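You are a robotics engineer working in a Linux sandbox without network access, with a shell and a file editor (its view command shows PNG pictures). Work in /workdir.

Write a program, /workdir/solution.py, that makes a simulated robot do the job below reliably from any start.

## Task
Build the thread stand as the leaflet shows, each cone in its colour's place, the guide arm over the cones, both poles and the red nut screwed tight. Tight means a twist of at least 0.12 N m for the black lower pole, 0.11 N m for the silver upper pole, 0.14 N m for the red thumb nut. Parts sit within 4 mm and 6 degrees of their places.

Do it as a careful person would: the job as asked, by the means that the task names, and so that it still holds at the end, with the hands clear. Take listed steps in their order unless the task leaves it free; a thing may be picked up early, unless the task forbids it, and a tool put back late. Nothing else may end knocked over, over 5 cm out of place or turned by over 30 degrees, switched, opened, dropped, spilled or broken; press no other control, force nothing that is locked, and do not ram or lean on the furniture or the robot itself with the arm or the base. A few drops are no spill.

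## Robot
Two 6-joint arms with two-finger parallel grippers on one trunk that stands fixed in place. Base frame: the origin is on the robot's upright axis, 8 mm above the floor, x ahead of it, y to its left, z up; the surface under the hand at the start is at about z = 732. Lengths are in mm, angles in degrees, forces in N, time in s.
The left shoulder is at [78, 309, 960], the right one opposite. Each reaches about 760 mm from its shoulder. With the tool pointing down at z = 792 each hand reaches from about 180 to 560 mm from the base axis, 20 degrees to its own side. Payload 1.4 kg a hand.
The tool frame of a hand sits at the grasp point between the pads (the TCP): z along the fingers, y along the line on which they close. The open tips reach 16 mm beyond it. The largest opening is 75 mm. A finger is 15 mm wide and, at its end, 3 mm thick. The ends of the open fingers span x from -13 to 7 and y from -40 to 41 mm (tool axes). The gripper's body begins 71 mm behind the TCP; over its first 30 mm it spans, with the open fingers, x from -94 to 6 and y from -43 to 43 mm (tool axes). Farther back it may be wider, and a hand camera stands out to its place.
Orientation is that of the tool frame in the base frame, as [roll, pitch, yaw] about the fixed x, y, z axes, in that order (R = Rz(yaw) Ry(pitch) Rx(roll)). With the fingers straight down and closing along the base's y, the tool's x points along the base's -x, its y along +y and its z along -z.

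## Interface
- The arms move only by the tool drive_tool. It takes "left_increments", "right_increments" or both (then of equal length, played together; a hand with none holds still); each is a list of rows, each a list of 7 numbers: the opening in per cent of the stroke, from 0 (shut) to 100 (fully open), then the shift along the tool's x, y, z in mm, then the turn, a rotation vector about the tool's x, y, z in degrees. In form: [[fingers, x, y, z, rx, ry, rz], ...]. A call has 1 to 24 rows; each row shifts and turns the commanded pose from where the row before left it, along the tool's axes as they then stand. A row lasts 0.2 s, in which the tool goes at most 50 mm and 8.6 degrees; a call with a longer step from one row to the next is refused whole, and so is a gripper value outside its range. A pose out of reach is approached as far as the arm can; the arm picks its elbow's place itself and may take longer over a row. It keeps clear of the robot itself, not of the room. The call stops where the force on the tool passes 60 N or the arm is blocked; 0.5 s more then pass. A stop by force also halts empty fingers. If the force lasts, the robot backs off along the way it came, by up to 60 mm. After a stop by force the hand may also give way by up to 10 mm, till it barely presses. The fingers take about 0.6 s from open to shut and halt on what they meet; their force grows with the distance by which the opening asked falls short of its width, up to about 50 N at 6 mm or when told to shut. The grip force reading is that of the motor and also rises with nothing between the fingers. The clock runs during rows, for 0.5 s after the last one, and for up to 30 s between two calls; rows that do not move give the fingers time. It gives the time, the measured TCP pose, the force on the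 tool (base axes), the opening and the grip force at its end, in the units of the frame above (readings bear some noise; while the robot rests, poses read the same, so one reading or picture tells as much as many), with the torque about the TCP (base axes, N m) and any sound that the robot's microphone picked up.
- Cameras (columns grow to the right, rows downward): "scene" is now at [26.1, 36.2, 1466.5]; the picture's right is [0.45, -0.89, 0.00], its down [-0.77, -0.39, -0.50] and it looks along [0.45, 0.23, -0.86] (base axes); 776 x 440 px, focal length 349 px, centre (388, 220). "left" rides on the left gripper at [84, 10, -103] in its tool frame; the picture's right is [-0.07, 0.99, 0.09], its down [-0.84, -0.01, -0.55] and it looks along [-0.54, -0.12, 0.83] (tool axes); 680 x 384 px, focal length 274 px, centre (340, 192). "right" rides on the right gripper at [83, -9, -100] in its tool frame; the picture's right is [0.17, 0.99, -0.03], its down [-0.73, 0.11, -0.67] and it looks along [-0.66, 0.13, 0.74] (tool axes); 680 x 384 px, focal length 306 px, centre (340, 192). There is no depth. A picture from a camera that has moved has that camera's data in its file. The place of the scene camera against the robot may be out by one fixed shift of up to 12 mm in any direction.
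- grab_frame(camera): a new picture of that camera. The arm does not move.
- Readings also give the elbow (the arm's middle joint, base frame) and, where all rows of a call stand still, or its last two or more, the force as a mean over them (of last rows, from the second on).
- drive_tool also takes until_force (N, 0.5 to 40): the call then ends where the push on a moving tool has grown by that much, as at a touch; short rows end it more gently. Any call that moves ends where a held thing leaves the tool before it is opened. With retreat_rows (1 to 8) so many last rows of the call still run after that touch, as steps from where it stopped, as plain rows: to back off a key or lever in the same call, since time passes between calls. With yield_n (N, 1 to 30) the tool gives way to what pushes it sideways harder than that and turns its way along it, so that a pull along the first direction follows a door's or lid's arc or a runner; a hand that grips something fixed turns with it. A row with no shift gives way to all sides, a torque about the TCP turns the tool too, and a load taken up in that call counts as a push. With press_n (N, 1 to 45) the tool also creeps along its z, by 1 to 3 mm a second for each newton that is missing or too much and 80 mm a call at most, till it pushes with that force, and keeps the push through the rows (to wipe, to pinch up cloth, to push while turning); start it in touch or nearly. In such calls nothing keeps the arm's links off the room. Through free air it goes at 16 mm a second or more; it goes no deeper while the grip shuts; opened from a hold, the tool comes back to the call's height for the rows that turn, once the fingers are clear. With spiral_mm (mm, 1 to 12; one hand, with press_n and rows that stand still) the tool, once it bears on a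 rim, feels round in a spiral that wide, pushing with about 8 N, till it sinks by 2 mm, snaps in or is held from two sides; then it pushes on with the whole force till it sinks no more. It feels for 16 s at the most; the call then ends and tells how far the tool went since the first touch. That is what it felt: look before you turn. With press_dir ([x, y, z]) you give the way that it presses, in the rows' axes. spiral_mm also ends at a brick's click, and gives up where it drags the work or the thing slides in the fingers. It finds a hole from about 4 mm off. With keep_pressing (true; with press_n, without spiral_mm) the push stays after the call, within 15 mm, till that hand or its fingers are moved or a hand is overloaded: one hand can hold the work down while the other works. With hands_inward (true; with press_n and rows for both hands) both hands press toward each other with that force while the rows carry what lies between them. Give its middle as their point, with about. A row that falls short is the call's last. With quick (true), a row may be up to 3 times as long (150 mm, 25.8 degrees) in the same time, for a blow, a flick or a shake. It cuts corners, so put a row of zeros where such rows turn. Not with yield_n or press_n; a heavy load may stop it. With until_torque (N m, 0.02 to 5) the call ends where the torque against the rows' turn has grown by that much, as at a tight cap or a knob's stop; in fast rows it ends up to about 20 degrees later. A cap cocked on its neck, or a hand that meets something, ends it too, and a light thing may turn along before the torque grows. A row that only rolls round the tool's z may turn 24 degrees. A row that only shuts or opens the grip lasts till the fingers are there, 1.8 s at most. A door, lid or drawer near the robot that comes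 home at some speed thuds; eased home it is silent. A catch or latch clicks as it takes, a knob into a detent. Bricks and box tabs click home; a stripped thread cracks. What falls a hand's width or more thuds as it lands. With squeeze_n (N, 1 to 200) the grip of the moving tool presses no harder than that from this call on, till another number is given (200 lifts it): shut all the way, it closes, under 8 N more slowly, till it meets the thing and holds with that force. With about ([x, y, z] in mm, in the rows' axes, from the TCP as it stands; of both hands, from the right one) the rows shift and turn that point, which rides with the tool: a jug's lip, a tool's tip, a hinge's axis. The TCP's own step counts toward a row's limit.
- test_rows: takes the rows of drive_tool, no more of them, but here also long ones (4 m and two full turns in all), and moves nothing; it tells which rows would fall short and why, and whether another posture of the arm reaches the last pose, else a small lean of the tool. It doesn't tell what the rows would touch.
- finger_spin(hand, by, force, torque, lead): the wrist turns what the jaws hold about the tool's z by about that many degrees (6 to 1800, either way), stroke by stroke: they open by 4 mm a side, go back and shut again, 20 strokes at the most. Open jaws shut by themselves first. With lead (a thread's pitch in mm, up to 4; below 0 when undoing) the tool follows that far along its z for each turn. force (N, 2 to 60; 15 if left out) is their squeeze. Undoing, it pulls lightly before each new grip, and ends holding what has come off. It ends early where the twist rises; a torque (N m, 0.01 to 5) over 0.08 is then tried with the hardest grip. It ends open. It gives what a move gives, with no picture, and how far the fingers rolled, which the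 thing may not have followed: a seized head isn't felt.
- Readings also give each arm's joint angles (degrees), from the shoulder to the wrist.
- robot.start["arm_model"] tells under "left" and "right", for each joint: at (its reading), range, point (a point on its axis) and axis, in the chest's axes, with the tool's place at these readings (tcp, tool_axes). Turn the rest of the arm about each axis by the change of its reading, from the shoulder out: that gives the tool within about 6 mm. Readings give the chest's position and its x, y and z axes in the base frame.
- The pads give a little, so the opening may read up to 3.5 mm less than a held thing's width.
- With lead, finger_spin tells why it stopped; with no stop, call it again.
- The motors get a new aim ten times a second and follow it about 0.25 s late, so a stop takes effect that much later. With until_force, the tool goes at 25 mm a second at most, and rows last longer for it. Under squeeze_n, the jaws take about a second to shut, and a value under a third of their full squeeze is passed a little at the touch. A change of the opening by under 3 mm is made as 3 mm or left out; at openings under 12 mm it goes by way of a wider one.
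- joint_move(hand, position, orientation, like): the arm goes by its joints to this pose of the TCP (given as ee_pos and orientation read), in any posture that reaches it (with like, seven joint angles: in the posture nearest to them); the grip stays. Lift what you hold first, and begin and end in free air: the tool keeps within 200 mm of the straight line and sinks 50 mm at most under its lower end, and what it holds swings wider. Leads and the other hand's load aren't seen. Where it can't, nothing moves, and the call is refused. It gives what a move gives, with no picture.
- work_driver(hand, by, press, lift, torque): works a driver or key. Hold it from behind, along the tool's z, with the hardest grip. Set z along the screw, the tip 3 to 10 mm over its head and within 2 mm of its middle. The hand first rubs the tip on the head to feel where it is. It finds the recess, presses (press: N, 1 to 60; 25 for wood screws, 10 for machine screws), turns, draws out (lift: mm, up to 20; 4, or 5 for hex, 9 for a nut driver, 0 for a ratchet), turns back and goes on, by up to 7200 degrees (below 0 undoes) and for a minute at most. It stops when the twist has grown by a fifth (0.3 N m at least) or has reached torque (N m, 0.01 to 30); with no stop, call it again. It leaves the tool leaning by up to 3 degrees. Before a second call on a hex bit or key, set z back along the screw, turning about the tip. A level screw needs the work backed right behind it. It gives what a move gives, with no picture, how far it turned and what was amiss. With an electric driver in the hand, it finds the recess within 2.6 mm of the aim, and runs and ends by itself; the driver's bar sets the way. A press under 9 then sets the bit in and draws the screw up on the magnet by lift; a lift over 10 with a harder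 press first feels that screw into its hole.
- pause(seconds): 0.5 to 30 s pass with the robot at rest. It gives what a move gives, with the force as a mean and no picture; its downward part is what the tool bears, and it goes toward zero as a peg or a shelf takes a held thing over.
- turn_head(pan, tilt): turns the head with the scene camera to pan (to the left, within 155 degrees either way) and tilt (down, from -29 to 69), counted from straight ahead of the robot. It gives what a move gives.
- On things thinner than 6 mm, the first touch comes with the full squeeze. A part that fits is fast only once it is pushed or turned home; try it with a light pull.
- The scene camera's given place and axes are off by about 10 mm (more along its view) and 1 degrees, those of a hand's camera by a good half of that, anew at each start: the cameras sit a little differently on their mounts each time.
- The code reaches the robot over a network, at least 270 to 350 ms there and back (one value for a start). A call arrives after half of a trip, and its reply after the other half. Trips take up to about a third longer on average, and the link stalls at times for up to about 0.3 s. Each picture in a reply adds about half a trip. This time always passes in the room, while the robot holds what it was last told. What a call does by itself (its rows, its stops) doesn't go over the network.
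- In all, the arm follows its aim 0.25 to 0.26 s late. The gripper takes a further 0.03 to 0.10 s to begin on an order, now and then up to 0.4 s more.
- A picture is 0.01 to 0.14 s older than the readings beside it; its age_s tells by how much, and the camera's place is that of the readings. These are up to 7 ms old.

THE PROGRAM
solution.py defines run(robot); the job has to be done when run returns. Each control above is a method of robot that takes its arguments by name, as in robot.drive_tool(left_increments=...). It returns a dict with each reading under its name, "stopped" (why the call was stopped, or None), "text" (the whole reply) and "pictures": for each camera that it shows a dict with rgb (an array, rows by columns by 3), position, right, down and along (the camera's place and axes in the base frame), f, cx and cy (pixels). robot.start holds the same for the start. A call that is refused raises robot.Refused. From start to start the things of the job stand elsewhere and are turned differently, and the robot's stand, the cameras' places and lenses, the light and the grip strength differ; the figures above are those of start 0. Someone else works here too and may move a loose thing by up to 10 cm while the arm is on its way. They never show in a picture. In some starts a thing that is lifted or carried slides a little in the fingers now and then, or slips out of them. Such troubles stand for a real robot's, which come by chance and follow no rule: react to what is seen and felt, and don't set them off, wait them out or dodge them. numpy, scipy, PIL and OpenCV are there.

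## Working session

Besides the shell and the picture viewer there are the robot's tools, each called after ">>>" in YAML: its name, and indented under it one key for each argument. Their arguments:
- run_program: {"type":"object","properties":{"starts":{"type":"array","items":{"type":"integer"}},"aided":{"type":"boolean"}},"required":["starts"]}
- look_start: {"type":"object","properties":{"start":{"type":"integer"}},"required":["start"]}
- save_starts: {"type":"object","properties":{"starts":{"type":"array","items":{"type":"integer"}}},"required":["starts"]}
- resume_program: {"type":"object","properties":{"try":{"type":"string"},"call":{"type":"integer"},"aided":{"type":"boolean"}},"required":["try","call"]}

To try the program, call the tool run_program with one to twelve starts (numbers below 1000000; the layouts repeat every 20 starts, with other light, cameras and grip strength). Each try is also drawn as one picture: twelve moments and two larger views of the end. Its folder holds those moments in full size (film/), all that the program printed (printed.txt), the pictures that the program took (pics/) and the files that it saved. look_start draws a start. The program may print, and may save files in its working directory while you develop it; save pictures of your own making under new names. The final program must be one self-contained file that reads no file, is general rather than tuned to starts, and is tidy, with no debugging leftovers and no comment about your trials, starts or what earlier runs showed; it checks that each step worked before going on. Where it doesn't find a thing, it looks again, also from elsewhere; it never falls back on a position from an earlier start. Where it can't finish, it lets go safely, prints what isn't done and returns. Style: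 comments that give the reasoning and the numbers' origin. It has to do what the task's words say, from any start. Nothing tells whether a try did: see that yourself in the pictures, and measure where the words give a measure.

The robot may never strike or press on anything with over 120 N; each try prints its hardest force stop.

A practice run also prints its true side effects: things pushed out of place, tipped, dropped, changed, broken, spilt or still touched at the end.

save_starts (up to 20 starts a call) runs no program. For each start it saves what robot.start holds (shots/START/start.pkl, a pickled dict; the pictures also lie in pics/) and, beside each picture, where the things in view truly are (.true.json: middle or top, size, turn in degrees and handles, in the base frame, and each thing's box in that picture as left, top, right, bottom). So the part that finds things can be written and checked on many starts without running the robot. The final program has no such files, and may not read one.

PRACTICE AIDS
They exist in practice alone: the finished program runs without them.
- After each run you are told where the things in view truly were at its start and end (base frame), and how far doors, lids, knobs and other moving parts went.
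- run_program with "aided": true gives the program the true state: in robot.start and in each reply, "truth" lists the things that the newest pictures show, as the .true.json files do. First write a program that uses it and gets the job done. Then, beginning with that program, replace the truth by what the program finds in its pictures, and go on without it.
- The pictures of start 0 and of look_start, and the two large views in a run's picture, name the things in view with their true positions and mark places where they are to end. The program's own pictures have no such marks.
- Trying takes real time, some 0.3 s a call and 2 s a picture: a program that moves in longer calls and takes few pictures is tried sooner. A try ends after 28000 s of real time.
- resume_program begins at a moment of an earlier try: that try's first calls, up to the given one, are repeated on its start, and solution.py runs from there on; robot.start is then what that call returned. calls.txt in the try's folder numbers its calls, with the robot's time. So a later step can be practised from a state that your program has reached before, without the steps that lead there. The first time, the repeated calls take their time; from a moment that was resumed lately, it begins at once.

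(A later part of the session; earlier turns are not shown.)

```bash
cd /workdir; cat src/a_geom.py src/b_shapes.py src/c_kin.py
```

```text
import itertools
from contextlib import suppress
from typing import NamedTuple

import cv2
import numpy as np
from scipy.spatial import ConvexHull
from scipy.spatial.transform import Rotation

# ----------------------------------------------------------------------------
# Frames. A pose is a 4 x 4 matrix; lengths are in mm and angles in degrees.
# ----------------------------------------------------------------------------
X, Y, Z = np.eye(3)
RAD = np.pi / 180
norm = np.linalg.norm


def unit(v):
    return np.asarray(v, float) / np.maximum(norm(v, axis=-1, keepdims=True), 1e-9)


def turn(vector):
    """The rotation matrix of a rotation vector."""
    return cv2.Rodrigues(np.asarray(vector, float) * RAD)[0]


def turn_of(R):
    """The rotation vector of a rotation matrix."""
    return Rotation.from_matrix(R).as_rotvec() / RAD


def swing(a, b):
    """The shortest rotation vector that takes direction a to direction b."""
    axis = np.cross(a, b)
    if norm(axis) < 1e-9:
        return np.zeros(3) if np.dot(a, b) > 0 else 180 * unit(np.cross(a, X + 0.3 * Y))
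    return unit(axis) * np.arctan2(norm(axis), np.dot(a, b)) / RAD


def pose(R=np.eye(3), p=(0, 0, 0)):
    T = np.eye(4)
    T[:3, :3], T[:3, 3] = R, p
    return T


def inv(T):
    return pose(T[:3, :3].T, -T[:3, :3].T @ T[:3, 3])


def apply(T, points):
    return np.asarray(points, float) @ T[:3, :3].T + T[:3, 3]


def shifted(T, by):
    return pose(T[:3, :3], T[:3, 3] + by)


def turned(T, vector, about):
    R = turn(vector)
    return pose(R, about - R @ about) @ T


def between(A, B, share):
    R = A[:3, :3] @ turn(share * turn_of(A[:3, :3].T @ B[:3, :3]))
    return pose(R, A[:3, 3] + share * (B[:3, 3] - A[:3, 3]))


def apart(A, B):
    """The distance and the angle between two poses."""
    return norm(A[:3, 3] - B[:3, 3]), norm(turn_of(A[:3, :3].T @ B[:3, :3]))


def level(v):
    return np.multiply(v, (1, 1, 0))


def heading(v):
    return np.arctan2(v[1], v[0]) / RAD


def wrap(angle):
    return (angle + 180) % 360 - 180


def tilt_of(T):
    return np.arccos(np.clip(T[2, 2], -1, 1)) / RAD


# ----------------------------------------------------------------------------
# Solids (for clearance and for what hides what) and edges (for the pictures).
# ----------------------------------------------------------------------------
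class Round:
    """A truncated cone along z."""

    def __init__(self, r0, z0, r1, z1, x=0.0, y=0.0):
        self.r0, self.z0, self.r1, self.z1, self.at = r0, z0, r1, z1, np.array([x, y, 0.0])
        self.slope = (r1 - r0) / (z1 - z0)

    def distance(self, P):
        z = np.clip(P[:, 2], self.z0, self.z1)
        side = np.hypot(P[:, 0] - self.at[0], P[:, 1] - self.at[1]) - self.r0 - self.slope * (z - self.z0)
        end = np.maximum(self.z0 - P[:, 2], P[:, 2] - self.z1)
        return np.where((side > 0) & (end > 0), np.hypot(side, end), np.maximum(side, end))

    def hides(self, P, eye, grow):
        """Which of the lines from the points P to the eye pass through the grown solid."""
        D, Q = eye - P, P - self.at
        dz = np.where(np.abs(D[:, 2]) < 1e-9, 1e-9, D[:, 2])
        ta, tb = (self.z0 - grow - Q[:, 2]) / dz, (self.z1 + grow - Q[:, 2]) / dz
        lo, hi = np.maximum(np.minimum(ta, tb), 0), np.minimum(np.maximum(ta, tb), 1)
        r, dr = self.r0 + grow + self.slope * (Q[:, 2] - self.z0), self.slope * dz
        a = D[:, 0] ** 2 + D[:, 1] ** 2 - dr ** 2
        b = Q[:, 0] * D[:, 0] + Q[:, 1] * D[:, 1] - r * dr
        c = Q[:, 0] ** 2 + Q[:, 1] ** 2 - r ** 2
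        t = np.array([lo, hi, np.clip(-b / np.maximum(a, 1e-9), lo, hi)])
        return (lo < hi) & ((a * t * t + 2 * b * t + c).min(0) < 0)

    def cloud(self, step):
        """Points all over the surface."""
        rings = [(r, z) for r, z in np.linspace((self.r0, self.z0), (self.r1, self.z1),
                                                int((self.z1 - self.z0) / step) + 2)]
        rings += [(r, self.z1) for r in np.arange(self.r1 - step, 0, -step)]
        return np.vstack([ring(r, z, max(6, int(2 * np.pi * r / step))) + self.at for r, z in rings])


class Hull:
    """The convex hull of some corners."""

    def __init__(self, corners):
        self.corners = np.asarray(corners, float)
        hull = ConvexHull(self.corners)
        self.faces, self.planes = hull.simplices, np.unique(hull.equations.round(5), axis=0)

    def distance(self, P):
        return (P @ self.planes[:, :3].T + self.planes[:, 3]).max(1)

    def hides(self, P, eye, grow):
        start = P @ self.planes[:, :3].T + self.planes[:, 3] - grow
        rate = (eye - P) @ self.planes[:, :3].T
        rate = np.where(np.abs(rate) < 1e-9, 1e-9, rate)
        t = -start / rate
        return np.where(rate < 0, t, 0).max(1, initial=0) < np.where(rate > 0, t, 1).min(1, initial=1)

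    def cloud(self, step):
        points = []
        for a, b, c in self.corners[self.faces]:
            n = int(max(norm(b - a), norm(c - a), norm(c - b)) / step) + 1
            i, j = np.nonzero(np.add.outer(np.arange(n + 1), np.arange(n + 1)) <= n)
            points.append(a + np.outer(i / n, b - a) + np.outer(j / n, c - a))
        points = np.vstack([self.corners] + points)
        return points[np.unique(np.round(points / step), axis=0, return_index=True)[1]]


def ring(r, z, n):
    a = np.linspace(0, 2 * np.pi, n, endpoint=False)
    return np.stack([r * np.cos(a), r * np.sin(a), np.full(n, float(z))], 1)


def slab(outline, z0, z1):
    return Hull([(x, y, z) for x, y in outline for z in (z0, z1)])


def box(x0, x1, y0, y1, z0, z1):
    return Hull(list(itertools.product((x0, x1), (y0, y1), (z0, z1))))


class Shape:
    """Solids, and the edges by which a camera knows them: the sides of round solids,
    circles (r, z, x, y) and straight lines. Faint edges help a fit but prove nothing."""

    def __init__(self, solids, sides=(), circles=(), lines=(), faint=(), step=5.0):
        self.solids, self.lines = solids, [(np.array(line, float), True) for line in lines]
        self.sides = [(s, True) for s in sides] + [(s, False) for s in faint if isinstance(s, Round)]
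        self.circles = [(c, True) for c in circles] + [(c, False) for c in faint if not isinstance(c, Round)]
        self.clouds = [s.cloud(step) for s in solids]
        self.cloud = np.vstack(self.clouds)
        self.low, self.high = self.cloud.min(0), self.cloud.max(0)
        self.middle = (self.low + self.high) / 2
        self.radius = norm(self.cloud - self.middle, axis=1).max()

    def distance(self, P):
        return np.min([s.distance(P) for s in self.solids], axis=0)

    def hides(self, P, eye, grow):
        hidden = np.zeros(len(P), bool)
        near = norm(np.cross(unit(P - eye), self.middle - eye), axis=1) < self.radius + grow + 1
        if near.any():
            hidden[near] = np.any([s.hides(P[near], eye, grow) for s in self.solids], axis=0)
        return hidden

    def edges(self, eye, pixel):
        """Points on the edges as seen from eye, their tangents, and which must show.
        pixel is the size of one in mm; circles of only a few are left out."""
        lines, found, step = list(self.lines), [], max(3.5 * pixel, self.radius / 22)
        for s, sure in self.sides:
            e = eye - s.at
            graze = (s.r0 + s.slope * (e[2] - s.z0)) / max(np.hypot(e[0], e[1]), 1e-6)
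            if abs(graze) < 0.95:
                for a in np.arctan2(e[1], e[0]) + np.array([-1, 1]) * np.arccos(graze):
                    out = np.array([np.cos(a), np.sin(a), 0])
                    lines.append((s.at + [out * s.r0 + Z * s.z0, out * s.r1 + Z * s.z1], sure))
        for (a, b), sure in lines:
            n = int(norm(b - a) / step) + 1
            found.append((a + np.outer((np.arange(n) + 0.5) / n, b - a), np.tile(unit(b - a), (n, 1)), [sure] * n))
        for (r, z, *at), sure in self.circles:
            P = ring(r, z, int(max(np.clip(3 * r / pixel, 10, 20), 2 * np.pi * r / step)) * (r > min(2 * pixel, 6)))
            found.append((P + [*(at or (0, 0)), 0], np.cross(Z, P) / r, np.full(len(P), sure)))
        return [np.concatenate(column) for column in zip(*found)]


def rim(outline, heights, trim=4.0):
    """The straight edges of an outline at some heights, without their rounded corners."""
    lines = []
    for a, b in zip(np.array(outline, float), np.roll(outline, -1, axis=0)):
        lines += [((*(a + trim * unit(b - a)), z), (*(b - trim * unit(b - a)), z)) for z in heights]
    return lines


def lathe(profile, sides, circles, faint=(), faint_sides=()):
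    solids = [Round(*piece) for piece in profile]
    return Shape(solids, [solids[i] for i in sides], circles, (), [*faint, *(solids[i] for i in faint_sides)], 4.0)


# ----------------------------------------------------------------------------
# The kit, measured by fitting these outlines to close pictures. A kit's size
# differs by some percent as a whole; that factor is estimated with the poses.
# Each part's origin is in the middle of its underside, z up.
# ----------------------------------------------------------------------------
FOOT_TOP, BOSS_TOP, STUD_TOP = 18.7, 28.4, 40.0
FOOT_HOLES = [(k * 84.2, -27.5) for k in (-1, 0, 1)]     # left to right, as the leaflet shows them
FOOT_STUD = (0.0, 45.9)
RACK_TOP, RACK_BLOCK_TOP = 20.9, 45.4
RACK_SPINDLES = [(x, -2.3, 7.5) for x in (-71.7, -23.9, 23.9)]
GUIDE_TOP, GUIDE_HUB_TOP = 4.4, 18.5
GUIDE_HOLES = [(k * 84.2, -36.8) for k in (-1, 0, 1)]
GUIDE_HUB = (0.0, 36.8)
LOWER_SHOULDER, LOWER_TOP = 119.0, 130.0
UPPER_SHOULDER, UPPER_TOP = 99.3, 128.0
SPINDLE_LENGTH, EYELET_STEM = 104.5, 4.3
SPINDLE_REST, CENTRE_REST, CONE_REST = 3.4, 36.0, 22.8      # heights over the foot's underside, once built
# How far a screwed part goes down over its stud, and how much of that takes turning.
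THREADS = {"lower pole": (11.6, 4.0), "upper pole": (9.4, 3.4), "nut": (9.6, 6.9)}
LEAFLET_UP = np.array([0, np.sin(30 * RAD), np.cos(30 * RAD)])   # it leans back by 30 degrees


def foot_shape():
    outline = [(-129.2, -68.9), (129.2, -68.9), (129.2, 10.6), (28.7, 67.9), (-28.7, 67.9), (-129.2, 10.6)]
    boss = Round(13.0, FOOT_TOP, 10.4, BOSS_TOP, *FOOT_STUD)
    stud = Round(3.3, BOSS_TOP, 3.3, STUD_TOP, *FOOT_STUD)
    return Shape([slab(outline, 0, FOOT_TOP), boss, stud], [stud], [(3.6, FOOT_TOP, *at) for at in FOOT_HOLES],
                 rim(outline, (0.3, FOOT_TOP)),
                 [(13.0, FOOT_TOP, *FOOT_STUD), (10.4, BOSS_TOP, *FOOT_STUD), (2.9, STUD_TOP, *FOOT_STUD)], step=7.0)


def rack_shape():
    board = [(-100.4, -98.0), (100.4, -98.0), (100.4, 98.0), (-100.4, 98.0)]
    block = [(-88.9, -15.7), (41.2, -15.7), (41.2, 11.2), (-88.9, 11.2)]
    return Shape([slab(board, 0, RACK_TOP), slab(block, RACK_TOP, RACK_BLOCK_TOP)], (),
                 [(4.3, RACK_TOP, x, -69.2) for x, _, _ in RACK_SPINDLES],
                 rim(board, (0, RACK_TOP)) + rim(block, (RACK_TOP, RACK_BLOCK_TOP))[:2], step=8.0)


def guide_shape():
    hub = Round(10.3, 0, 10.3, GUIDE_HUB_TOP, *GUIDE_HUB)
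    outline = [(-7.5, 30), (-7.5, -26.2), (-97.6, -26.2), (-97.6, -47.4), (97.6, -47.4), (97.6, -26.2),
               (7.5, -26.2), (7.5, 30)]
    return Shape([box(-97.6, 97.6, -47.4, -26.2, 0, GUIDE_TOP), box(-7.5, 7.5, -28, 30, 0, GUIDE_TOP), hub], [hub],
                 [(4.3, GUIDE_TOP, *at) for at in GUIDE_HOLES]
                 + [(r, z, *GUIDE_HUB) for r, z in ((10.3, GUIDE_HUB_TOP), (3.8, GUIDE_HUB_TOP), (10.3, 0.2))],
                 rim(outline, (0, GUIDE_TOP))[:-2], step=4.0)


def on_leaflet(points):
    """Points given across and up the sheet, in the leaflet's frame."""
    points = np.array(points, float)
    return points[:, :1] * X + points[:, 1:] * LEAFLET_UP


def leaflet_shape():
    sheet = on_leaflet([(-223.5, 6), (223.5, 6), (223.5, 324.5), (-223.5, 324.5)])
    plan = on_leaflet([(114, 29.5), (206.5, 29.5), (206.5, 58.5), (170, 79.5), (150, 79.5), (114, 58.5)])
    lines = [line for corners in (sheet, plan) for line in zip(corners, np.roll(corners, -1, axis=0))]
    return Shape([Hull([*sheet, (-223.5, 165, 0), (223.5, 165, 0)])], lines=lines, step=14.0)


CONE = lathe([(25.5, 0, 25.0, 9.6), (27.5, 9.6, 21.5, 93.2), (21.5, 93.2, 13.8, 98.0), (13.8, 98.0, 13.0, 104.8)],
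             [1], [(27.5, 9.6), (21.5, 93.2), (10.4, 104.8)], [(13.8, 98.0), (13.0, 104.8)])
SHAPES = {
    "foot": foot_shape(), "rack": rack_shape(), "guide arm": guide_shape(), "leaflet": leaflet_shape(),
    "teal cone": CONE, "orange cone": CONE, "cream cone": CONE,
    "dish": lathe([(37.0, 0, 37.0, 3.5), (10.1, 3.5, 10.1, 16.5)], [], [(37.0, 0), (37.0, 3.5)],
                  [(10.1, 16.5), (4.0, 16.5)]),
    "centre": lathe([(20.2, 0, 15.1, 28.4)], [], [(15.1, 28.4), (3.8, 28.4)], [(20.2, 0)], [0]),
    "eyelet": lathe([(3.8, 0, 3.8, 4.3), (6.9, 4.3, 6.9, 13.0)], [1], [(6.9, 4.3), (6.9, 13.0)],
                    [(3.8, 0), (2.5, 13.6), (2.5, -0.1)]),
    "nut": lathe([(8.0, 0, 8.0, 5.1), (14.5, 5.1, 14.5, 15.6)], [1], [(14.5, 5.1), (14.5, 15.6), (3.6, 15.6)]),
    "spindle": lathe([(3.7, 0, 3.7, SPINDLE_LENGTH)], [0], [], [(3.7, 0.6), (3.7, SPINDLE_LENGTH - 0.6)]),
    "lower pole": lathe([(8.25, 0, 8.25, LOWER_SHOULDER), (3.65, LOWER_SHOULDER, 3.65, LOWER_TOP)], [0, 1],
                        [(8.25, 0), (8.25, LOWER_SHOULDER)], [(3.65, LOWER_TOP - 0.6)]),
    "upper pole": lathe([(7.5, 0, 7.5, UPPER_SHOULDER), (3.65, UPPER_SHOULDER, 3.65, UPPER_TOP)], [0, 1],
                        [], [(7.5, 0), (7.5, UPPER_SHOULDER), (3.65, UPPER_TOP - 0.6)]),
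}
CONES = ("teal cone", "orange cone", "cream cone")
STEEL = ("spindle", "upper pole")


def finger_shape(side):
    """A finger in tool axes, its pad at y = 0: a triangular plate, straight on the camera's
    side. Its outline was triangulated from pictures at different openings."""
    cuts = [(15.0, -5.3, 0, 2.8), (-12.2, -29.5, 1, 7.7), (-44.8, -62.0, 4, 21.5), (-57.0, -94.0, 5, 23.0)]
    solids = [Hull([(x, side * y, z) for z, back, *faces in pair for x in (back, 5.4) for y in faces])
              for pair in zip(cuts, cuts[1:])]
    line = np.array([(5.3, 21.5, -44.8), (5.3, 7.7, -12.2), (5.4, 2.75, 15.1), (5.1, 0.2, 14.7), (-5.3, 0.15, 14.8),
                     (-17.8, 0.2, 1.0), (-36.2, 1.4, -19.2)]) * [1, side, 1]
    return Shape(solids, lines=list(zip(line, line[1:])), step=9.0)


# The rest of the robot, from the task's figures and from pictures of it; a little generous.
FINGERS = {side: finger_shape(side) for side in (-1, 1)}
PALM = Shape([box(-95, 8, -50, 50, -82, -55), Round(31, -190, 31, -82, -44, 0), box(-20, 88, -12, 12, -122, -102)],
             step=14.0)
CAMERA_BOX = Shape([box(-17, 17, -15, 15, -26, -2)], step=10.0)      # in the camera's axes
WRIST = Shape([box(-105, -30, -33, 33, 20, 106), box(-45, 38, -42, 42, -38, 45)], step=22.0)
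FOREARM = Shape([box(-98, 35, -45, 45, -40, 70), box(-95, -25, -36, 36, 70, 245)], step=25.0)
UPPER_ARM = Shape([Round(52, -40, 48, 264)], step=28.0)
TRUNK = Shape([box(-80, 160, -450, 450, 865, 895), Round(40, 895, 40, 1400, -45, 0),
               Round(55, 895, 55, 1010, 60, 300), Round(55, 895, 55, 1010, 60, -300)], step=18.0)
TIP_CORNERS = [(-5.3, 0, 15), (5.4, 0, 15)]
STROKE = 75.0


# ----------------------------------------------------------------------------
# The arms. Link lengths and joint ranges are those of robot.start["arm_model"];
# the angles are base, shoulder, elbow, wrist pitch, wrist yaw and roll.
# ----------------------------------------------------------------------------
HANDS = ("left", "right")
OTHER = {"left": "right", "right": "left"}
ROOTS = {"left": np.array([60.0, 300.0, 960.0]), "right": np.array([60.0, -300.0, 960.0])}
LINKS = np.array([(0, 0, 0), (20, 0, 0), (0, 0, 264), (-60, 0, 245), (0, 0, 74), (0, 0, 0)], float)
AXES = np.array([Z, Y, Y, Y, -X, Z])
TO_TCP = np.array([44.0, 0.0, 166.3])
# Some degrees inside the stops; the elbow is straight at 14 degrees and must stay bent.
JOINT_LOW = np.array([-110, -60, 24, -85, -75, -114.0])
JOINT_HIGH = np.array([110, 114, 168, 85, 75, 114.0])
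# Rough masses (kg) and their places in each link; how much they bend the joints is estimated.
MASSES = [(0, (0, 0, 0)), (1.0, (0, 0, 132)), (0.8, (-30, 0, 122)), (0.45, (0, 0, 37)), (0.4, (0, 0, 0)),
          (0.7, (4, 0, 81))]
POINTING_DOWN = np.diag([-1.0, 1.0, -1.0])


def link_frames(hand, q):
    """The frames of the six links, then of the tool."""
    R, p, frames = np.eye(3), ROOTS[hand], np.tile(np.eye(4), (7, 1, 1))
    for i in range(6):
        p = p + R @ LINKS[i]
        R = R @ turn(AXES[i] * q[i])
        frames[i, :3, :3], frames[i, :3, 3] = R, p
    frames[6, :3, :3], frames[6, :3, 3] = R, p + R @ TO_TCP
    return frames


def joints_for(hand, T):
    """The joint angles for a tool pose, elbow up, or None beyond the arm's length."""
    wrist = T[:3, 3] - T[:3, :3] @ TO_TCP - ROOTS[hand]
    base = heading(wrist)
    R = turn(-Z * base) @ T[:3, :3]
    yaw, lean = np.arcsin(np.clip(R[1, 2], -1, 1)) / RAD, np.arctan2(R[0, 2], R[2, 2]) % (2 * np.pi)
    out = np.hypot(wrist[0], wrist[1]) - LINKS[1, 0] - LINKS[4, 2] * np.sin(lean)
    up = wrist[2] - LINKS[4, 2] * np.cos(lean)
    upper, fore = LINKS[2, 2], norm(LINKS[3])
    cosine = (out * out + up * up - upper * upper - fore * fore) / (2 * upper * fore)
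    if abs(cosine) > 1:
        return None
    bend = np.arccos(cosine)
    shoulder = (np.arctan2(out, up) - np.arctan2(fore * np.sin(bend), upper + fore * cosine)) / RAD
    elbow = (bend + np.arctan2(-LINKS[3, 0], LINKS[3, 2])) / RAD
    roll = heading(turn(X * yaw) @ turn(-Y * lean / RAD) @ R[:, 0])
    return np.array([base, shoulder, elbow, lean / RAD - shoulder - elbow, yaw, roll])


def joint_room(q):
    """Degrees left to the nearest joint limit."""
    return -99.0 if q is None else min((q - JOINT_LOW).min(), (JOINT_HIGH - q).min())


def joint_axes(frames):
    return np.einsum("ijk,ik->ij", frames[:6, :3, :3], AXES)


def gravity_torques(frames):
    """N m on each joint from the links beyond it."""
    weights = np.array([m * 9.81e-3 for m, _ in MASSES])
    places = np.array([apply(T, at) for T, (_, at) in zip(frames, MASSES)])
    beyond = np.triu(np.ones((6, 6))) * weights
    lever = beyond @ places - beyond.sum(1)[:, None] * frames[:6, :3, 3]
    axes = joint_axes(frames)
    return lever[:, 0] * axes[:, 1] - lever[:, 1] * axes[:, 0]


def tool_turn(yaw, pitch):
    """Fingers closing level and leaning by pitch from straight down, toward the heading yaw."""
    return turn(Z * yaw) @ turn(-Y * pitch) @ POINTING_DOWN


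def yaw_of(T):
    return heading(T[:3, 1]) - 90


def turn_twists(axes, points):
    """Columns (v, w): a point p moves by v + w x p for a degree about each axis."""
    return np.hstack([np.cross(points, axes), axes]).T * RAD


def free_twists(R, point):
    """The same for a mm along and a degree about each of the axes R at a point."""
    return np.hstack([np.vstack([R, np.zeros((3, 3))]), turn_twists(R.T, np.tile(point, (3, 1)))])


def nudged(T, step):
    return pose(turn(step[3:]) @ T[:3, :3], T[:3, 3] + step[:3])


def camera_pose(picture):
    u, _, v = np.linalg.svd(np.array([picture["right"], picture["down"], picture["along"]]).T)
    return pose(u @ v, picture["position"])


def read_pose(reply, hand):
    R = Rotation.from_euler("xyz", reply[hand + "_orientation"], degrees=True).as_matrix()
    return pose(R, reply[hand + "_ee_pos"])


# ----------------------------------------------------------------------------
# What is known. One Kalman filter holds the errors of both arms and of the three
# cameras, the table's height, the kit's size and the pose of every thing, so each
# picture improves all of them. Frames give their pose and how it moves with the state.
# ----------------------------------------------------------------------------
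class Belief:
    SIZE = 270

    def __init__(self):
        self.x, self.P = np.zeros(self.SIZE), np.zeros((self.SIZE, self.SIZE))
        self.free = list(range(self.SIZE))

    def add(self, mean, spread):
        index = np.array([self.free.pop(0) for _ in spread])
        self.reset(index, mean, spread)
        return index

    def reset(self, index, mean, spread):
        self.x[index], self.P[index, :], self.P[:, index] = mean, 0, 0
        self.loosen(index, spread)

    def loosen(self, index, spread):
        """Add doubt: standard deviations, or a matrix whose columns are independent errors."""
        spread = np.diag(spread) if np.ndim(spread) == 1 else np.asarray(spread)
        self.P[np.ix_(index, index)] += spread @ spread.T

    def twists(self, *blocks):
        V = np.zeros((6, self.SIZE))
        for index, columns in blocks:
            V[:, index] = columns
        return V


class Table:
    def __init__(self, belief):
        self.belief = belief
        self.index = belief.add([738.0], [8.0])     # "about 732", and the stand differs by a centimetre

    def pose(self):
        return pose(p=Z * self.belief.x[self.index])

    def twists(self):
        return self.belief.twists((self.index, np.eye(6)[:, 2:3]))


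class Head:
    def __init__(self, belief):
        self.belief, self.read = belief, np.eye(4)
        self.index = belief.add(0, [5.0] * 3)       # the task's fixed shift of up to 12 mm

    def pose(self):
        return shifted(self.read, self.belief.x[self.index])

    def twists(self):
        return self.belief.twists((self.index, np.eye(6)[:, :3]))


class Arm:
    """True tool pose = mounting error, then the joints as read + offsets + sag + play."""
    PLAY = np.array([0.09, 0.03, 0.04, 0.06, 0.09, 0.12])      # degrees that the model leaves unexplained

    def __init__(self, belief, hand, reply):
        self.belief, self.hand, self.root = belief, hand, ROOTS[hand]
        self.mounting = belief.add(0, [10, 10, 8, 0.7, 0.9, 0.7])
        self.offsets = belief.add(0, [0.5, 0.8, 1.0, 3.0, 3.0, 2.0])
        self.sag = belief.add([0, 0.045, 0.03, 0.4, 1.4, 0], [0, 0.03, 0.05, 0.25, 0.5, 0])      # degrees per N m
        self.play = belief.add(0, self.PLAY)
        self.q = joints_for(hand, read_pose(reply, hand))
        self.gap = reply[hand + "_finger_gap"]

    def moved_to(self, read):
        """Take a new reading. A joint that has turned may rest elsewhere in its play."""
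        q = joints_for(self.hand, read)
        if q is not None:
            keep = np.exp(-np.maximum(np.abs(q - self.q) - 0.05, 0) / 4)
            b = self.belief
            b.x[self.play] *= keep
            b.P[self.play, :] *= keep[:, None]
            b.P[:, self.play] *= keep
            b.loosen(self.play, self.PLAY * np.sqrt(1 - keep ** 2))
            self.q = q

    def strain(self):
        """A push bends the arm by about 0.3 mm a newton, which the readings don't show."""
        self.belief.loosen(self.play, 3 * self.PLAY)

    def base(self):
        step = self.belief.x[self.mounting]
        return shifted(turned(np.eye(4), step[3:], self.root), step[:3])

    def errors(self, q):
        x = self.belief.x
        return x[self.offsets] + x[self.play] + x[self.sag] * gravity_torques(link_frames(self.hand, q))

    def frames(self, q=None):
        q = self.q if q is None else q
        return self.base() @ link_frames(self.hand, q + self.errors(q))

    def pose(self, q=None):
        return self.frames(q)[6]

    def solve(self, T):
        """The readings at which the tool is truly at T, or None."""
        q = joints_for(self.hand, inv(self.base()) @ T)
        return None if q is None else q - self.errors(q - self.belief.x[self.offsets])

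    def twists(self):
        frames = self.frames()
        joints = turn_twists(joint_axes(frames), frames[:6, :3, 3])
        return self.belief.twists((self.mounting, free_twists(np.eye(3), frames[0, :3, 3])), (self.offsets, joints),
                                  (self.play, joints), (self.sag, joints * gravity_torques(frames)))


class Frame:
    """A frame that rides on another at an uncertain place."""

    def __init__(self, parent, local, spread):
        self.belief, self.parent, self.local = parent.belief, parent, local
        self.index = self.belief.add(0, spread)

    def relative(self):
        return nudged(self.local, self.belief.x[self.index])

    def pose(self):
        return self.parent.pose() @ self.relative()

    def twists(self):
        V, T = self.parent.twists(), self.parent.pose()
        V[:, self.index] = free_twists(T[:3, :3], (T @ self.relative())[:3, 3])
        return V


class Thing(Frame):
    """A part of the kit: on the table, on another part or in a hand."""

    def __init__(self, kind, size, parent, local, spread):
        super().__init__(parent, local, spread)
        self.kind, self.shape, self.size = kind, SHAPES[kind], size
        self.axis = np.array([*(GUIDE_HUB if kind == "guide arm" else (0, 0)), 0.0])    # where it mates
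        self.shown = 0.0        # share of its edges that the last picture should have shown
        self.match = None       # share of those that it did show; None if out of sight
        self.support = 0.0      # the same with its faint edges counted in
        self.steady = False     # a hand's camera has seen it since it last moved
        self.built = False

    def scale(self):
        return self.belief.x[self.size][0]

    def relative(self):
        T = super().relative()
        if isinstance(self.parent, Thing):
            T[:3, 3] *= self.scale()
        return T

    def root(self):
        return self.parent.root() if isinstance(self.parent, Thing) else self

    def point(self, local):
        return apply(self.pose(), np.multiply(local, self.scale()))

    def put(self, parent, local, spread):
        self.parent, self.local, self.steady = parent, local, False
        if isinstance(parent, Thing):
            self.local = pose(local[:3, :3], local[:3, 3] / self.scale())
        self.belief.reset(self.index, 0, spread)

    def loosen(self, spread):
        self.belief.loosen(self.index, spread)

    def doubt(self, pivot, shift, tilt):
        """Independent errors of the pose, as columns: shifts, and turns about a pivot in the parent's frame."""
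        errors = np.diag(np.r_[shift, tilt].astype(float))
        errors[:3, 3:] = np.cross(np.diag(tilt) * RAD, self.relative()[:3, 3] - pivot).T
        return errors

    def leeway(self):
        """How it may have moved unnoticed. In a hand it slides down or pivots between the pads;
        on a pin or in a hole it rocks, and the guide arm swings."""
        if isinstance(self.parent, Arm):
            slide = np.r_[3 * self.parent.pose()[2, :3], 0, 0, 0]
            return np.c_[self.doubt(Z * 8, (0.7, 0.1, 0.7), (0.3, 4, 0.3)), slide]
        if isinstance(self.parent, Thing):
            pivot = apply(self.relative(), self.axis)
            return self.doubt(pivot, (0.5, 0.5, 1.5), (1.5, 1.5, 5 * (self.kind == "guide arm")))
        return np.diag(lying(3, 4 * (self.spread()[5] > 0)))

    def spread(self):
        return np.sqrt(np.maximum(self.belief.P[self.index, self.index], 0))


class Finger:
    """Rides on the tool; its outline in a picture shows where the camera sits on the hand."""
    size, kind = None, "finger"

    def __init__(self, arm, side):
        self.arm, self.side, self.shape, self.twists = arm, side, FINGERS[side], arm.twists

    def pose(self):
        return self.arm.pose() @ pose(p=Y * self.side * self.arm.gap / 2)

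    def scale(self):
        return 1.0


def lying(shift, spin=0.0, height=0.1, tilt=0.0):
    """Standard deviations for a thing that rests on a level face."""
    return [shift, shift, height, tilt, tilt, spin]
```

```bash
cd /workdir; cat src/d_world.py
```

```text
# ----------------------------------------------------------------------------
# Pictures.
# ----------------------------------------------------------------------------
class View:
    """One picture, with the camera frame that took it."""

    def __init__(self, picture, camera):
        self.camera, self.f = camera, float(picture["f"])
        self.centre = np.array([picture["cx"], picture["cy"]]) - 0.5       # pixel centres lie on whole numbers
        self.rgb = np.asarray(picture["rgb"], np.float32)
        self.smooth = cv2.GaussianBlur(self.rgb, (0, 0), 0.6)
        self.size = np.array(self.rgb.shape[1::-1])
        # An edge must stand out from the camera's grain, which most neighbours differ by.
        self.grain = max(1.0, float(np.median(norm(self.smooth[::3, 2::3] - self.smooth[::3, :-2:3], axis=2))))
        self.maps, self.tones, self.found = None, None, []

    def project(self, P, C=None):
        C = self.camera.pose() if C is None else C
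        local = (P - C[:3, 3]) @ C[:3, :3]
        return local[..., :2] / np.maximum(local[..., 2:], 1.0) * self.f + self.centre

    def inside(self, uv, border=4):
        return ((uv > border) & (uv < self.size - 1 - border)).all(-1)

    def on_plane(self, uv, z):
        """Where the rays through these pixels meet a level plane."""
        C = self.camera.pose()
        flat = (np.asarray(uv, float) - self.centre) / self.f
        ray = np.concatenate([flat, np.ones_like(flat[..., :1])], -1) @ C[:3, :3].T
        return C[:3, 3] + ray * (z - C[2, 3]) / np.minimum(ray[..., 2:], -1e-3)

    def edge_maps(self):
        """For eight directions, how clearly an edge crosses each pixel that way (0 to 1)."""
        if self.maps is None:
            soft = cv2.GaussianBlur(self.rgb, (0, 0), 1.0)
            gx, gy = cv2.Sobel(soft, -1, 1, 0, scale=1 / 8), cv2.Sobel(soft, -1, 0, 1, scale=1 / 8)
            xx, xy, yy = (np.einsum("ijk,ijk->ij", a, b) for a, b in ((gx, gx), (gx, gy), (gy, gy)))
            power = xx + yy + 1e-6
            strength = np.sqrt(power) / (np.sqrt(power) + 2 * self.grain) * power / (power + 0.3 * self.grain ** 2)
            c, s = (xx - yy) / power, 2 * xy / power
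            self.maps = np.array([cv2.GaussianBlur(strength * np.maximum(c * np.cos(a) + s * np.sin(a), 0) ** 2,
                                                   (0, 0), 0.8) for a in np.arange(8, dtype=np.float32) * np.pi / 4])
        return self.maps

    def nearest_edges(self, uv, normals, reach):
        """For each point, how far along its normal the likeliest edge is, and a weight for it."""
        along = np.arange(-2.5 * reach - 2, 2.5 * reach + 2.01, 0.5)
        line = uv[:, None] + along[:, None] * normals[:, None]
        beside = normals[:, None, ::-1] * [1, -1]
        profile = np.mean([cv2.remap(self.smooth, (line + k * beside).astype(np.float32), None, cv2.INTER_LINEAR,
                                     borderMode=cv2.BORDER_REPLICATE) for k in (-1, 0, 1)], axis=0)
        slope = norm(profile[:, 4:] - profile[:, :-4], axis=2) / self.grain
        left, mid, right, along = slope[:, :-2], slope[:, 1:-1], slope[:, 2:], along[3:-3]
        merit = (mid > left) * (mid >= right) * (mid > 1.8) * np.minimum(mid, 12) * np.exp(-0.5 * (along / reach) ** 2)
        best = np.arange(len(uv)), merit.argmax(1)
        left, mid, right, found = left[best], mid[best], right[best], merit[best] > 0
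        offset = along[best[1]] + 0.25 * (left - right) / np.minimum(left - 2 * mid + right, -1e-6)
        return np.where(found, offset, 0), np.where(found, np.minimum(mid / 7, 1), 0)


class Outline:
    """The visible edge points of a body in one picture, in the body's frame."""

    def __init__(self, body, view, points, tangents, sure):
        self.body, self.view, self.points, self.tangents, self.sure = body, view, points, tangents, sure

    def predict(self, C, camera_twists):
        """Pixels, normals, and how the pixels move with the state (n x 2 x state)."""
        body, view = self.body, self.view
        T = body.pose()
        P = apply(T, self.points * body.scale())
        uv = view.project(P, C)
        normals = unit(view.project(P + 0.1 * self.tangents @ T[:3, :3].T, C) - uv)[:, ::-1] * [1, -1]
        depth = np.maximum((P - C[:3, 3]) @ C[:3, 2], 1.0)
        per_mm = (view.f * C[:3, :2].T - (uv - view.centre)[:, :, None] * C[:3, 2]) / depth[:, None, None]
        J = np.concatenate([per_mm, np.cross(P[:, None], per_mm)], 2).reshape(-1, 6) @ (body.twists() - camera_twists)
        J = J.reshape(len(P), 2, -1)
        if body.size is not None:
            J[:, :, body.size[0]] = np.einsum("nij,nj->ni", per_mm, P - body.root().pose()[:3, 3])
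        return uv, normals, J


class World:
    """The belief, the bodies that it is about, and the fitting of pictures to them."""
    FOUND = 0.55        # a fit in the right place finds 0.7 to 1 of its edges, one in clutter about 0.3

    def __init__(self, start):
        self.belief = belief = Belief()
        self.table, self.head = Table(belief), Head(belief)
        self.size = belief.add([1.0], [0.025])
        self.leaflet_size = belief.add([1.0], [0.02])
        self.arms = {hand: Arm(belief, hand, start) for hand in HANDS}
        # The spreads of the cameras' places are the task's figures.
        self.cameras = {"scene": Frame(self.head, np.eye(4), [7, 7, 11, 0.8, 0.8, 0.8])}
        for hand, arm in self.arms.items():
            mount = inv(read_pose(start, hand)) @ camera_pose(start["pictures"][hand])
            self.cameras[hand] = Frame(arm, mount, [4, 4, 4, 0.4, 0.4, 0.4])
        self.things = []
        self.unseen_height = 120.0  # hands stay this far over the table until the survey is done
        self.table_top = None       # the table's outline, once the scene camera has seen it

    def table_z(self):
        return self.table.pose()[2, 3]

    def add(self, kind, parent, local, spread):
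        self.things.append(Thing(kind, self.leaflet_size if kind == "leaflet" else self.size, parent, local, spread))
        return self.things[-1]

    def forget(self, thing):
        for rider in [t for t in self.things if t.parent is thing]:
            self.forget(rider)
        self.things.remove(thing)
        self.belief.reset(thing.index, 0, np.zeros(6))
        self.belief.free += list(thing.index)

    def all(self, kind):
        return [t for t in self.things if t.kind == kind]

    def one(self, kind):
        return next(iter(self.all(kind)), None)

    def held(self, hand):
        return next((t for t in self.things if t.parent is self.arms[hand]), None)

    def hand_bodies(self, hand, T, gap):
        """(shape, pose, scale) of the fingers, the palm and the camera with the tool at T."""
        bodies = [(shape, T @ pose(p=Y * side * gap / 2), 1.0) for side, shape in FINGERS.items()]
        return bodies + [(PALM, T, 1.0), (CAMERA_BOX, T @ self.cameras[hand].relative(), 1.0)]

    def arm_bodies(self, hand, q=None, gap=None):
        arm = self.arms[hand]
        frames = arm.frames(q)
        return (self.hand_bodies(hand, frames[6], arm.gap if gap is None else gap)
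                + [(WRIST, frames[3], 1.0), (FOREARM, frames[2], 1.0), (UPPER_ARM, frames[1], 1.0)])

    def robot_bodies(self, hands=HANDS):
        return [body for hand in hands for body in self.arm_bodies(hand)] + [(TRUNK, np.eye(4), 1.0)]

    def view(self, name, picture):
        read = camera_pose(picture)
        if name == "scene":
            self.head.read = read
        else:
            self.arms[name].moved_to(read @ inv(self.cameras[name].local))
        return View(picture, self.cameras[name])

    def blockers(self, hands=HANDS):
        """All that can hide an edge: (shape, inverse pose, scale, thing or None)."""
        return ([(t.shape, inv(t.pose()), t.scale(), t) for t in self.things]
                + [(shape, inv(T), 1.0, None) for shape, T, _ in self.robot_bodies(hands)])

    def visible(self, P, eye, blockers, owner=None):
        """Which points the eye sees. Other bodies are grown, since their edges confuse too."""
        seen = np.ones(len(P), bool)
        middle = P.mean(0)
        width, way = norm(P - middle, axis=1).max(), unit(middle - eye)
        for shape, into, scale, thing in blockers:
            local_eye = apply(into, eye) / scale
            to_middle = shape.middle - local_eye
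            if norm(to_middle) ** 2 - (to_middle @ into[:3, :3] @ way) ** 2 < (shape.radius + 2 * width + 5) ** 2:
                grow = -0.15 if thing is not None and (thing is owner or thing.kind in CARRIERS) else 1.0
                seen &= ~shape.hides(apply(into, P) / scale, local_eye, grow)
        return seen

    def outline(self, view, body, blockers):
        """The body's visible edges, or None if too little of it shows."""
        C, T, scale = view.camera.pose(), body.pose(), body.scale()
        eye = apply(inv(T), C[:3, 3]) / scale
        points, tangents, sure = body.shape.edges(eye, norm(eye - body.shape.middle) / view.f)
        P = apply(T, points * scale)
        seen = view.inside(view.project(P, C)) & ((P - C[:3, 3]) @ C[:3, 2] > 30)
        if seen.any():
            seen[seen] = self.visible(P[seen], C[:3, 3], blockers, body)
            body.shown = seen.sum() / max(1, (~body.shape.hides(points, eye, -0.15)).sum())
        return Outline(body, view, points[seen], tangents[seen], sure[seen]) if (seen & sure).sum() >= 8 else None

    def predict(self, view, outlines):
        C, V = view.camera.pose(), view.camera.twists()
        return [outline.predict(C, V) for outline in outlines]

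    def search(self, view, outlines, ignore=None):
        """Move the state to where the outlines lie best on edges, within its doubt."""
        belief = self.belief
        uv, normals, J = (np.concatenate(column) for column in zip(*self.predict(view, outlines)))
        some = np.linspace(0, len(uv) - 1, min(len(uv), 160)).astype(int)
        uv, normals, J = uv[some], normals[some], J[some].reshape(2 * len(some), -1)
        # The few ways in which the doubt can shift the picture, and by how many pixels each.
        JP = J @ belief.P
        power, modes = np.linalg.eigh(JP @ J.T)
        keep = np.flatnonzero(power > 0.6 ** 2 * len(uv))[::-1][:6]
        if not len(keep):
            return
        power, modes = power[keep], modes[:, keep]
        pixels = np.sqrt(power / len(uv))
        maps = view.edge_maps() if ignore is None else view.edge_maps() * ~ignore
        way = np.round(np.arctan2(normals[:, 1], normals[:, 0]) / np.pi * 8).astype(int) % 8

        def merit(tries):
            at = np.clip(np.round(uv + ((tries * np.sqrt(power)) @ modes.T).reshape(len(tries), -1, 2)),
                         0, view.size - 1).astype(int)
            return maps[way, at[..., 1], at[..., 0]].mean(1) - 0.004 * (tries ** 2).sum(1)

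        step = 1.5
        while np.prod(2 * np.floor(3.2 * pixels / step) + 1) > 12000:
            step *= 1.1
        tries = np.array(list(itertools.product(*[np.arange(-n, n + 1) * step / p
                                                  for p, n in zip(pixels, np.floor(3.2 * pixels / step))])))
        best = tries[np.argsort(-merit(tries))[:12]]
        random = np.random.default_rng(0)
        for width in step * 0.6 ** np.arange(1, 6):
            near = best[:, None] + random.normal(size=(len(best), 50, len(keep))) * np.minimum(width / pixels, 1)
            near[:, 0] = best
            merits = merit(near.reshape(-1, len(keep))).reshape(len(best), -1)
            best = near[np.arange(len(best)), merits.argmax(1)]
        belief.x += JP.T @ modes @ (best[merits.max(1).argmax()] / np.sqrt(power))

    def refine(self, view, outlines, prior):
        """Iterated Kalman update from the state prior. Returns the covariance that goes with
        the new state, and which points of each outline lie on edges."""
        belief = self.belief
        for reach in (2.5, 1.8, 1.3, 1.0, 0.8):
            rows, misfits, hits = [], [], []
            for outline, (uv, normals, J) in zip(outlines, self.predict(view, outlines)):
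                offset, weight = view.nearest_edges(uv, normals, reach)
                hits.append((np.abs(offset) < 1.1) & (weight > 0))
                weight = np.sqrt(weight * min(1, 80 / len(uv))) / (1 + (1.5 * offset / reach) ** 2) / (0.5 * reach)
                # Edge errors aren't independent: the model is good to 0.2 mm, and steel mirrors what is
                # behind it, so a whole outline may be shifted, swollen or tapered. Take that part out.
                distance = norm(apply(outline.body.pose(), outline.points.mean(0)) - view.camera.pose()[:3, 3])
                outward = (uv - uv.mean(0)) / (norm(uv.std(0)) + 1e-6)
                swell = np.sign((outward * normals).sum(1, keepdims=True)) * (2.5 if outline.body.kind in STEEL else 1)
                common = np.c_[normals, swell, swell * outward]
                u, s, _ = np.linalg.svd(common * weight[:, None] * np.hypot(0.15, 0.15 * view.f / distance), False)
                block = np.c_[np.einsum("ni,nij->nj", normals, J), offset] * weight[:, None]
                block -= u @ ((1 - 1 / np.sqrt(1 + s * s))[:, None] * (u.T @ block))
                rows.append(block[:, :-1])
                misfits.append(block[:, -1])
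            H, misfit = np.vstack(rows), np.concatenate(misfits)
            used = np.flatnonzero(H.any(0) & (belief.P.diagonal() > 0))
            H, P = H[:, used], belief.P[used]
            information = H.T @ H
            gain = np.linalg.solve(np.eye(len(used)) + P[:, used] @ information, P).T
            belief.x = prior + gain @ H.T @ (misfit + H @ (belief.x - prior)[used])
        P = belief.P - gain @ information @ P
        return (P + P.T) / 2, hits

    def fit(self, view, bodies, blockers, accept=None, ignore=None):
        """Fit bodies to a picture together, and keep what is learnt from those that match."""
        belief, prior = self.belief, self.belief.x.copy()
        outlines = [o for o in (self.outline(view, body, blockers) for body in bodies) if o]
        if not outlines:
            return []
        self.search(view, outlines, ignore)
        while outlines:
            P, hits = self.refine(view, outlines, prior)
            for outline, hit in zip(outlines, hits):
                outline.body.match, outline.body.support = hit[outline.sure].mean(), hit.mean()
            good = [o for o in outlines if o.body.match >= self.FOUND and (accept is None or accept(o.body))]
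            if len(good) == len(outlines):
                belief.P = P
                return [o.body for o in good]
            if sum(len(o.points) for o in good) < 0.4 * sum(len(o.points) for o in outlines):
                break
            outlines = good
        belief.x = prior
        return []

    def fit_fingers(self, view, hand):
        return len(self.fit(view, [Finger(self.arms[hand], side) for side in FINGERS], [])) == 2

    def track(self, view):
        """Fit a picture to the known things: the well known ones together, which fixes the
        camera, then each doubtful one by itself. Returns those that were found."""
        belief = self.belief
        for thing in self.things:
            thing.shown, thing.match = 0.0, None
            if thing.parent is self.table:
                thing.loosen(lying(0.04, 0.01 * (thing.kind in CARRIERS), 0))
        steady = [t for t in self.things if t.steady or t.root() is not t and not t.built
                  or t.parent is self.table and self.unseen_height and t.kind != "leaflet"]
        found = self.fit(view, steady, self.blockers())
        for thing in sorted(self.things, key=lambda t: -t.shape.radius):
            if thing not in steady and thing.kind != "leaflet":
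                found += self.fit(view, [thing], self.blockers(), lambda t: has_colour(self, view, t))
        for thing in self.things:
            thing.local = nudged(thing.local, belief.x[thing.index])
            belief.x[thing.index] = 0
            thing.steady |= thing in found and view.camera.parent is not self.head
        return found
```

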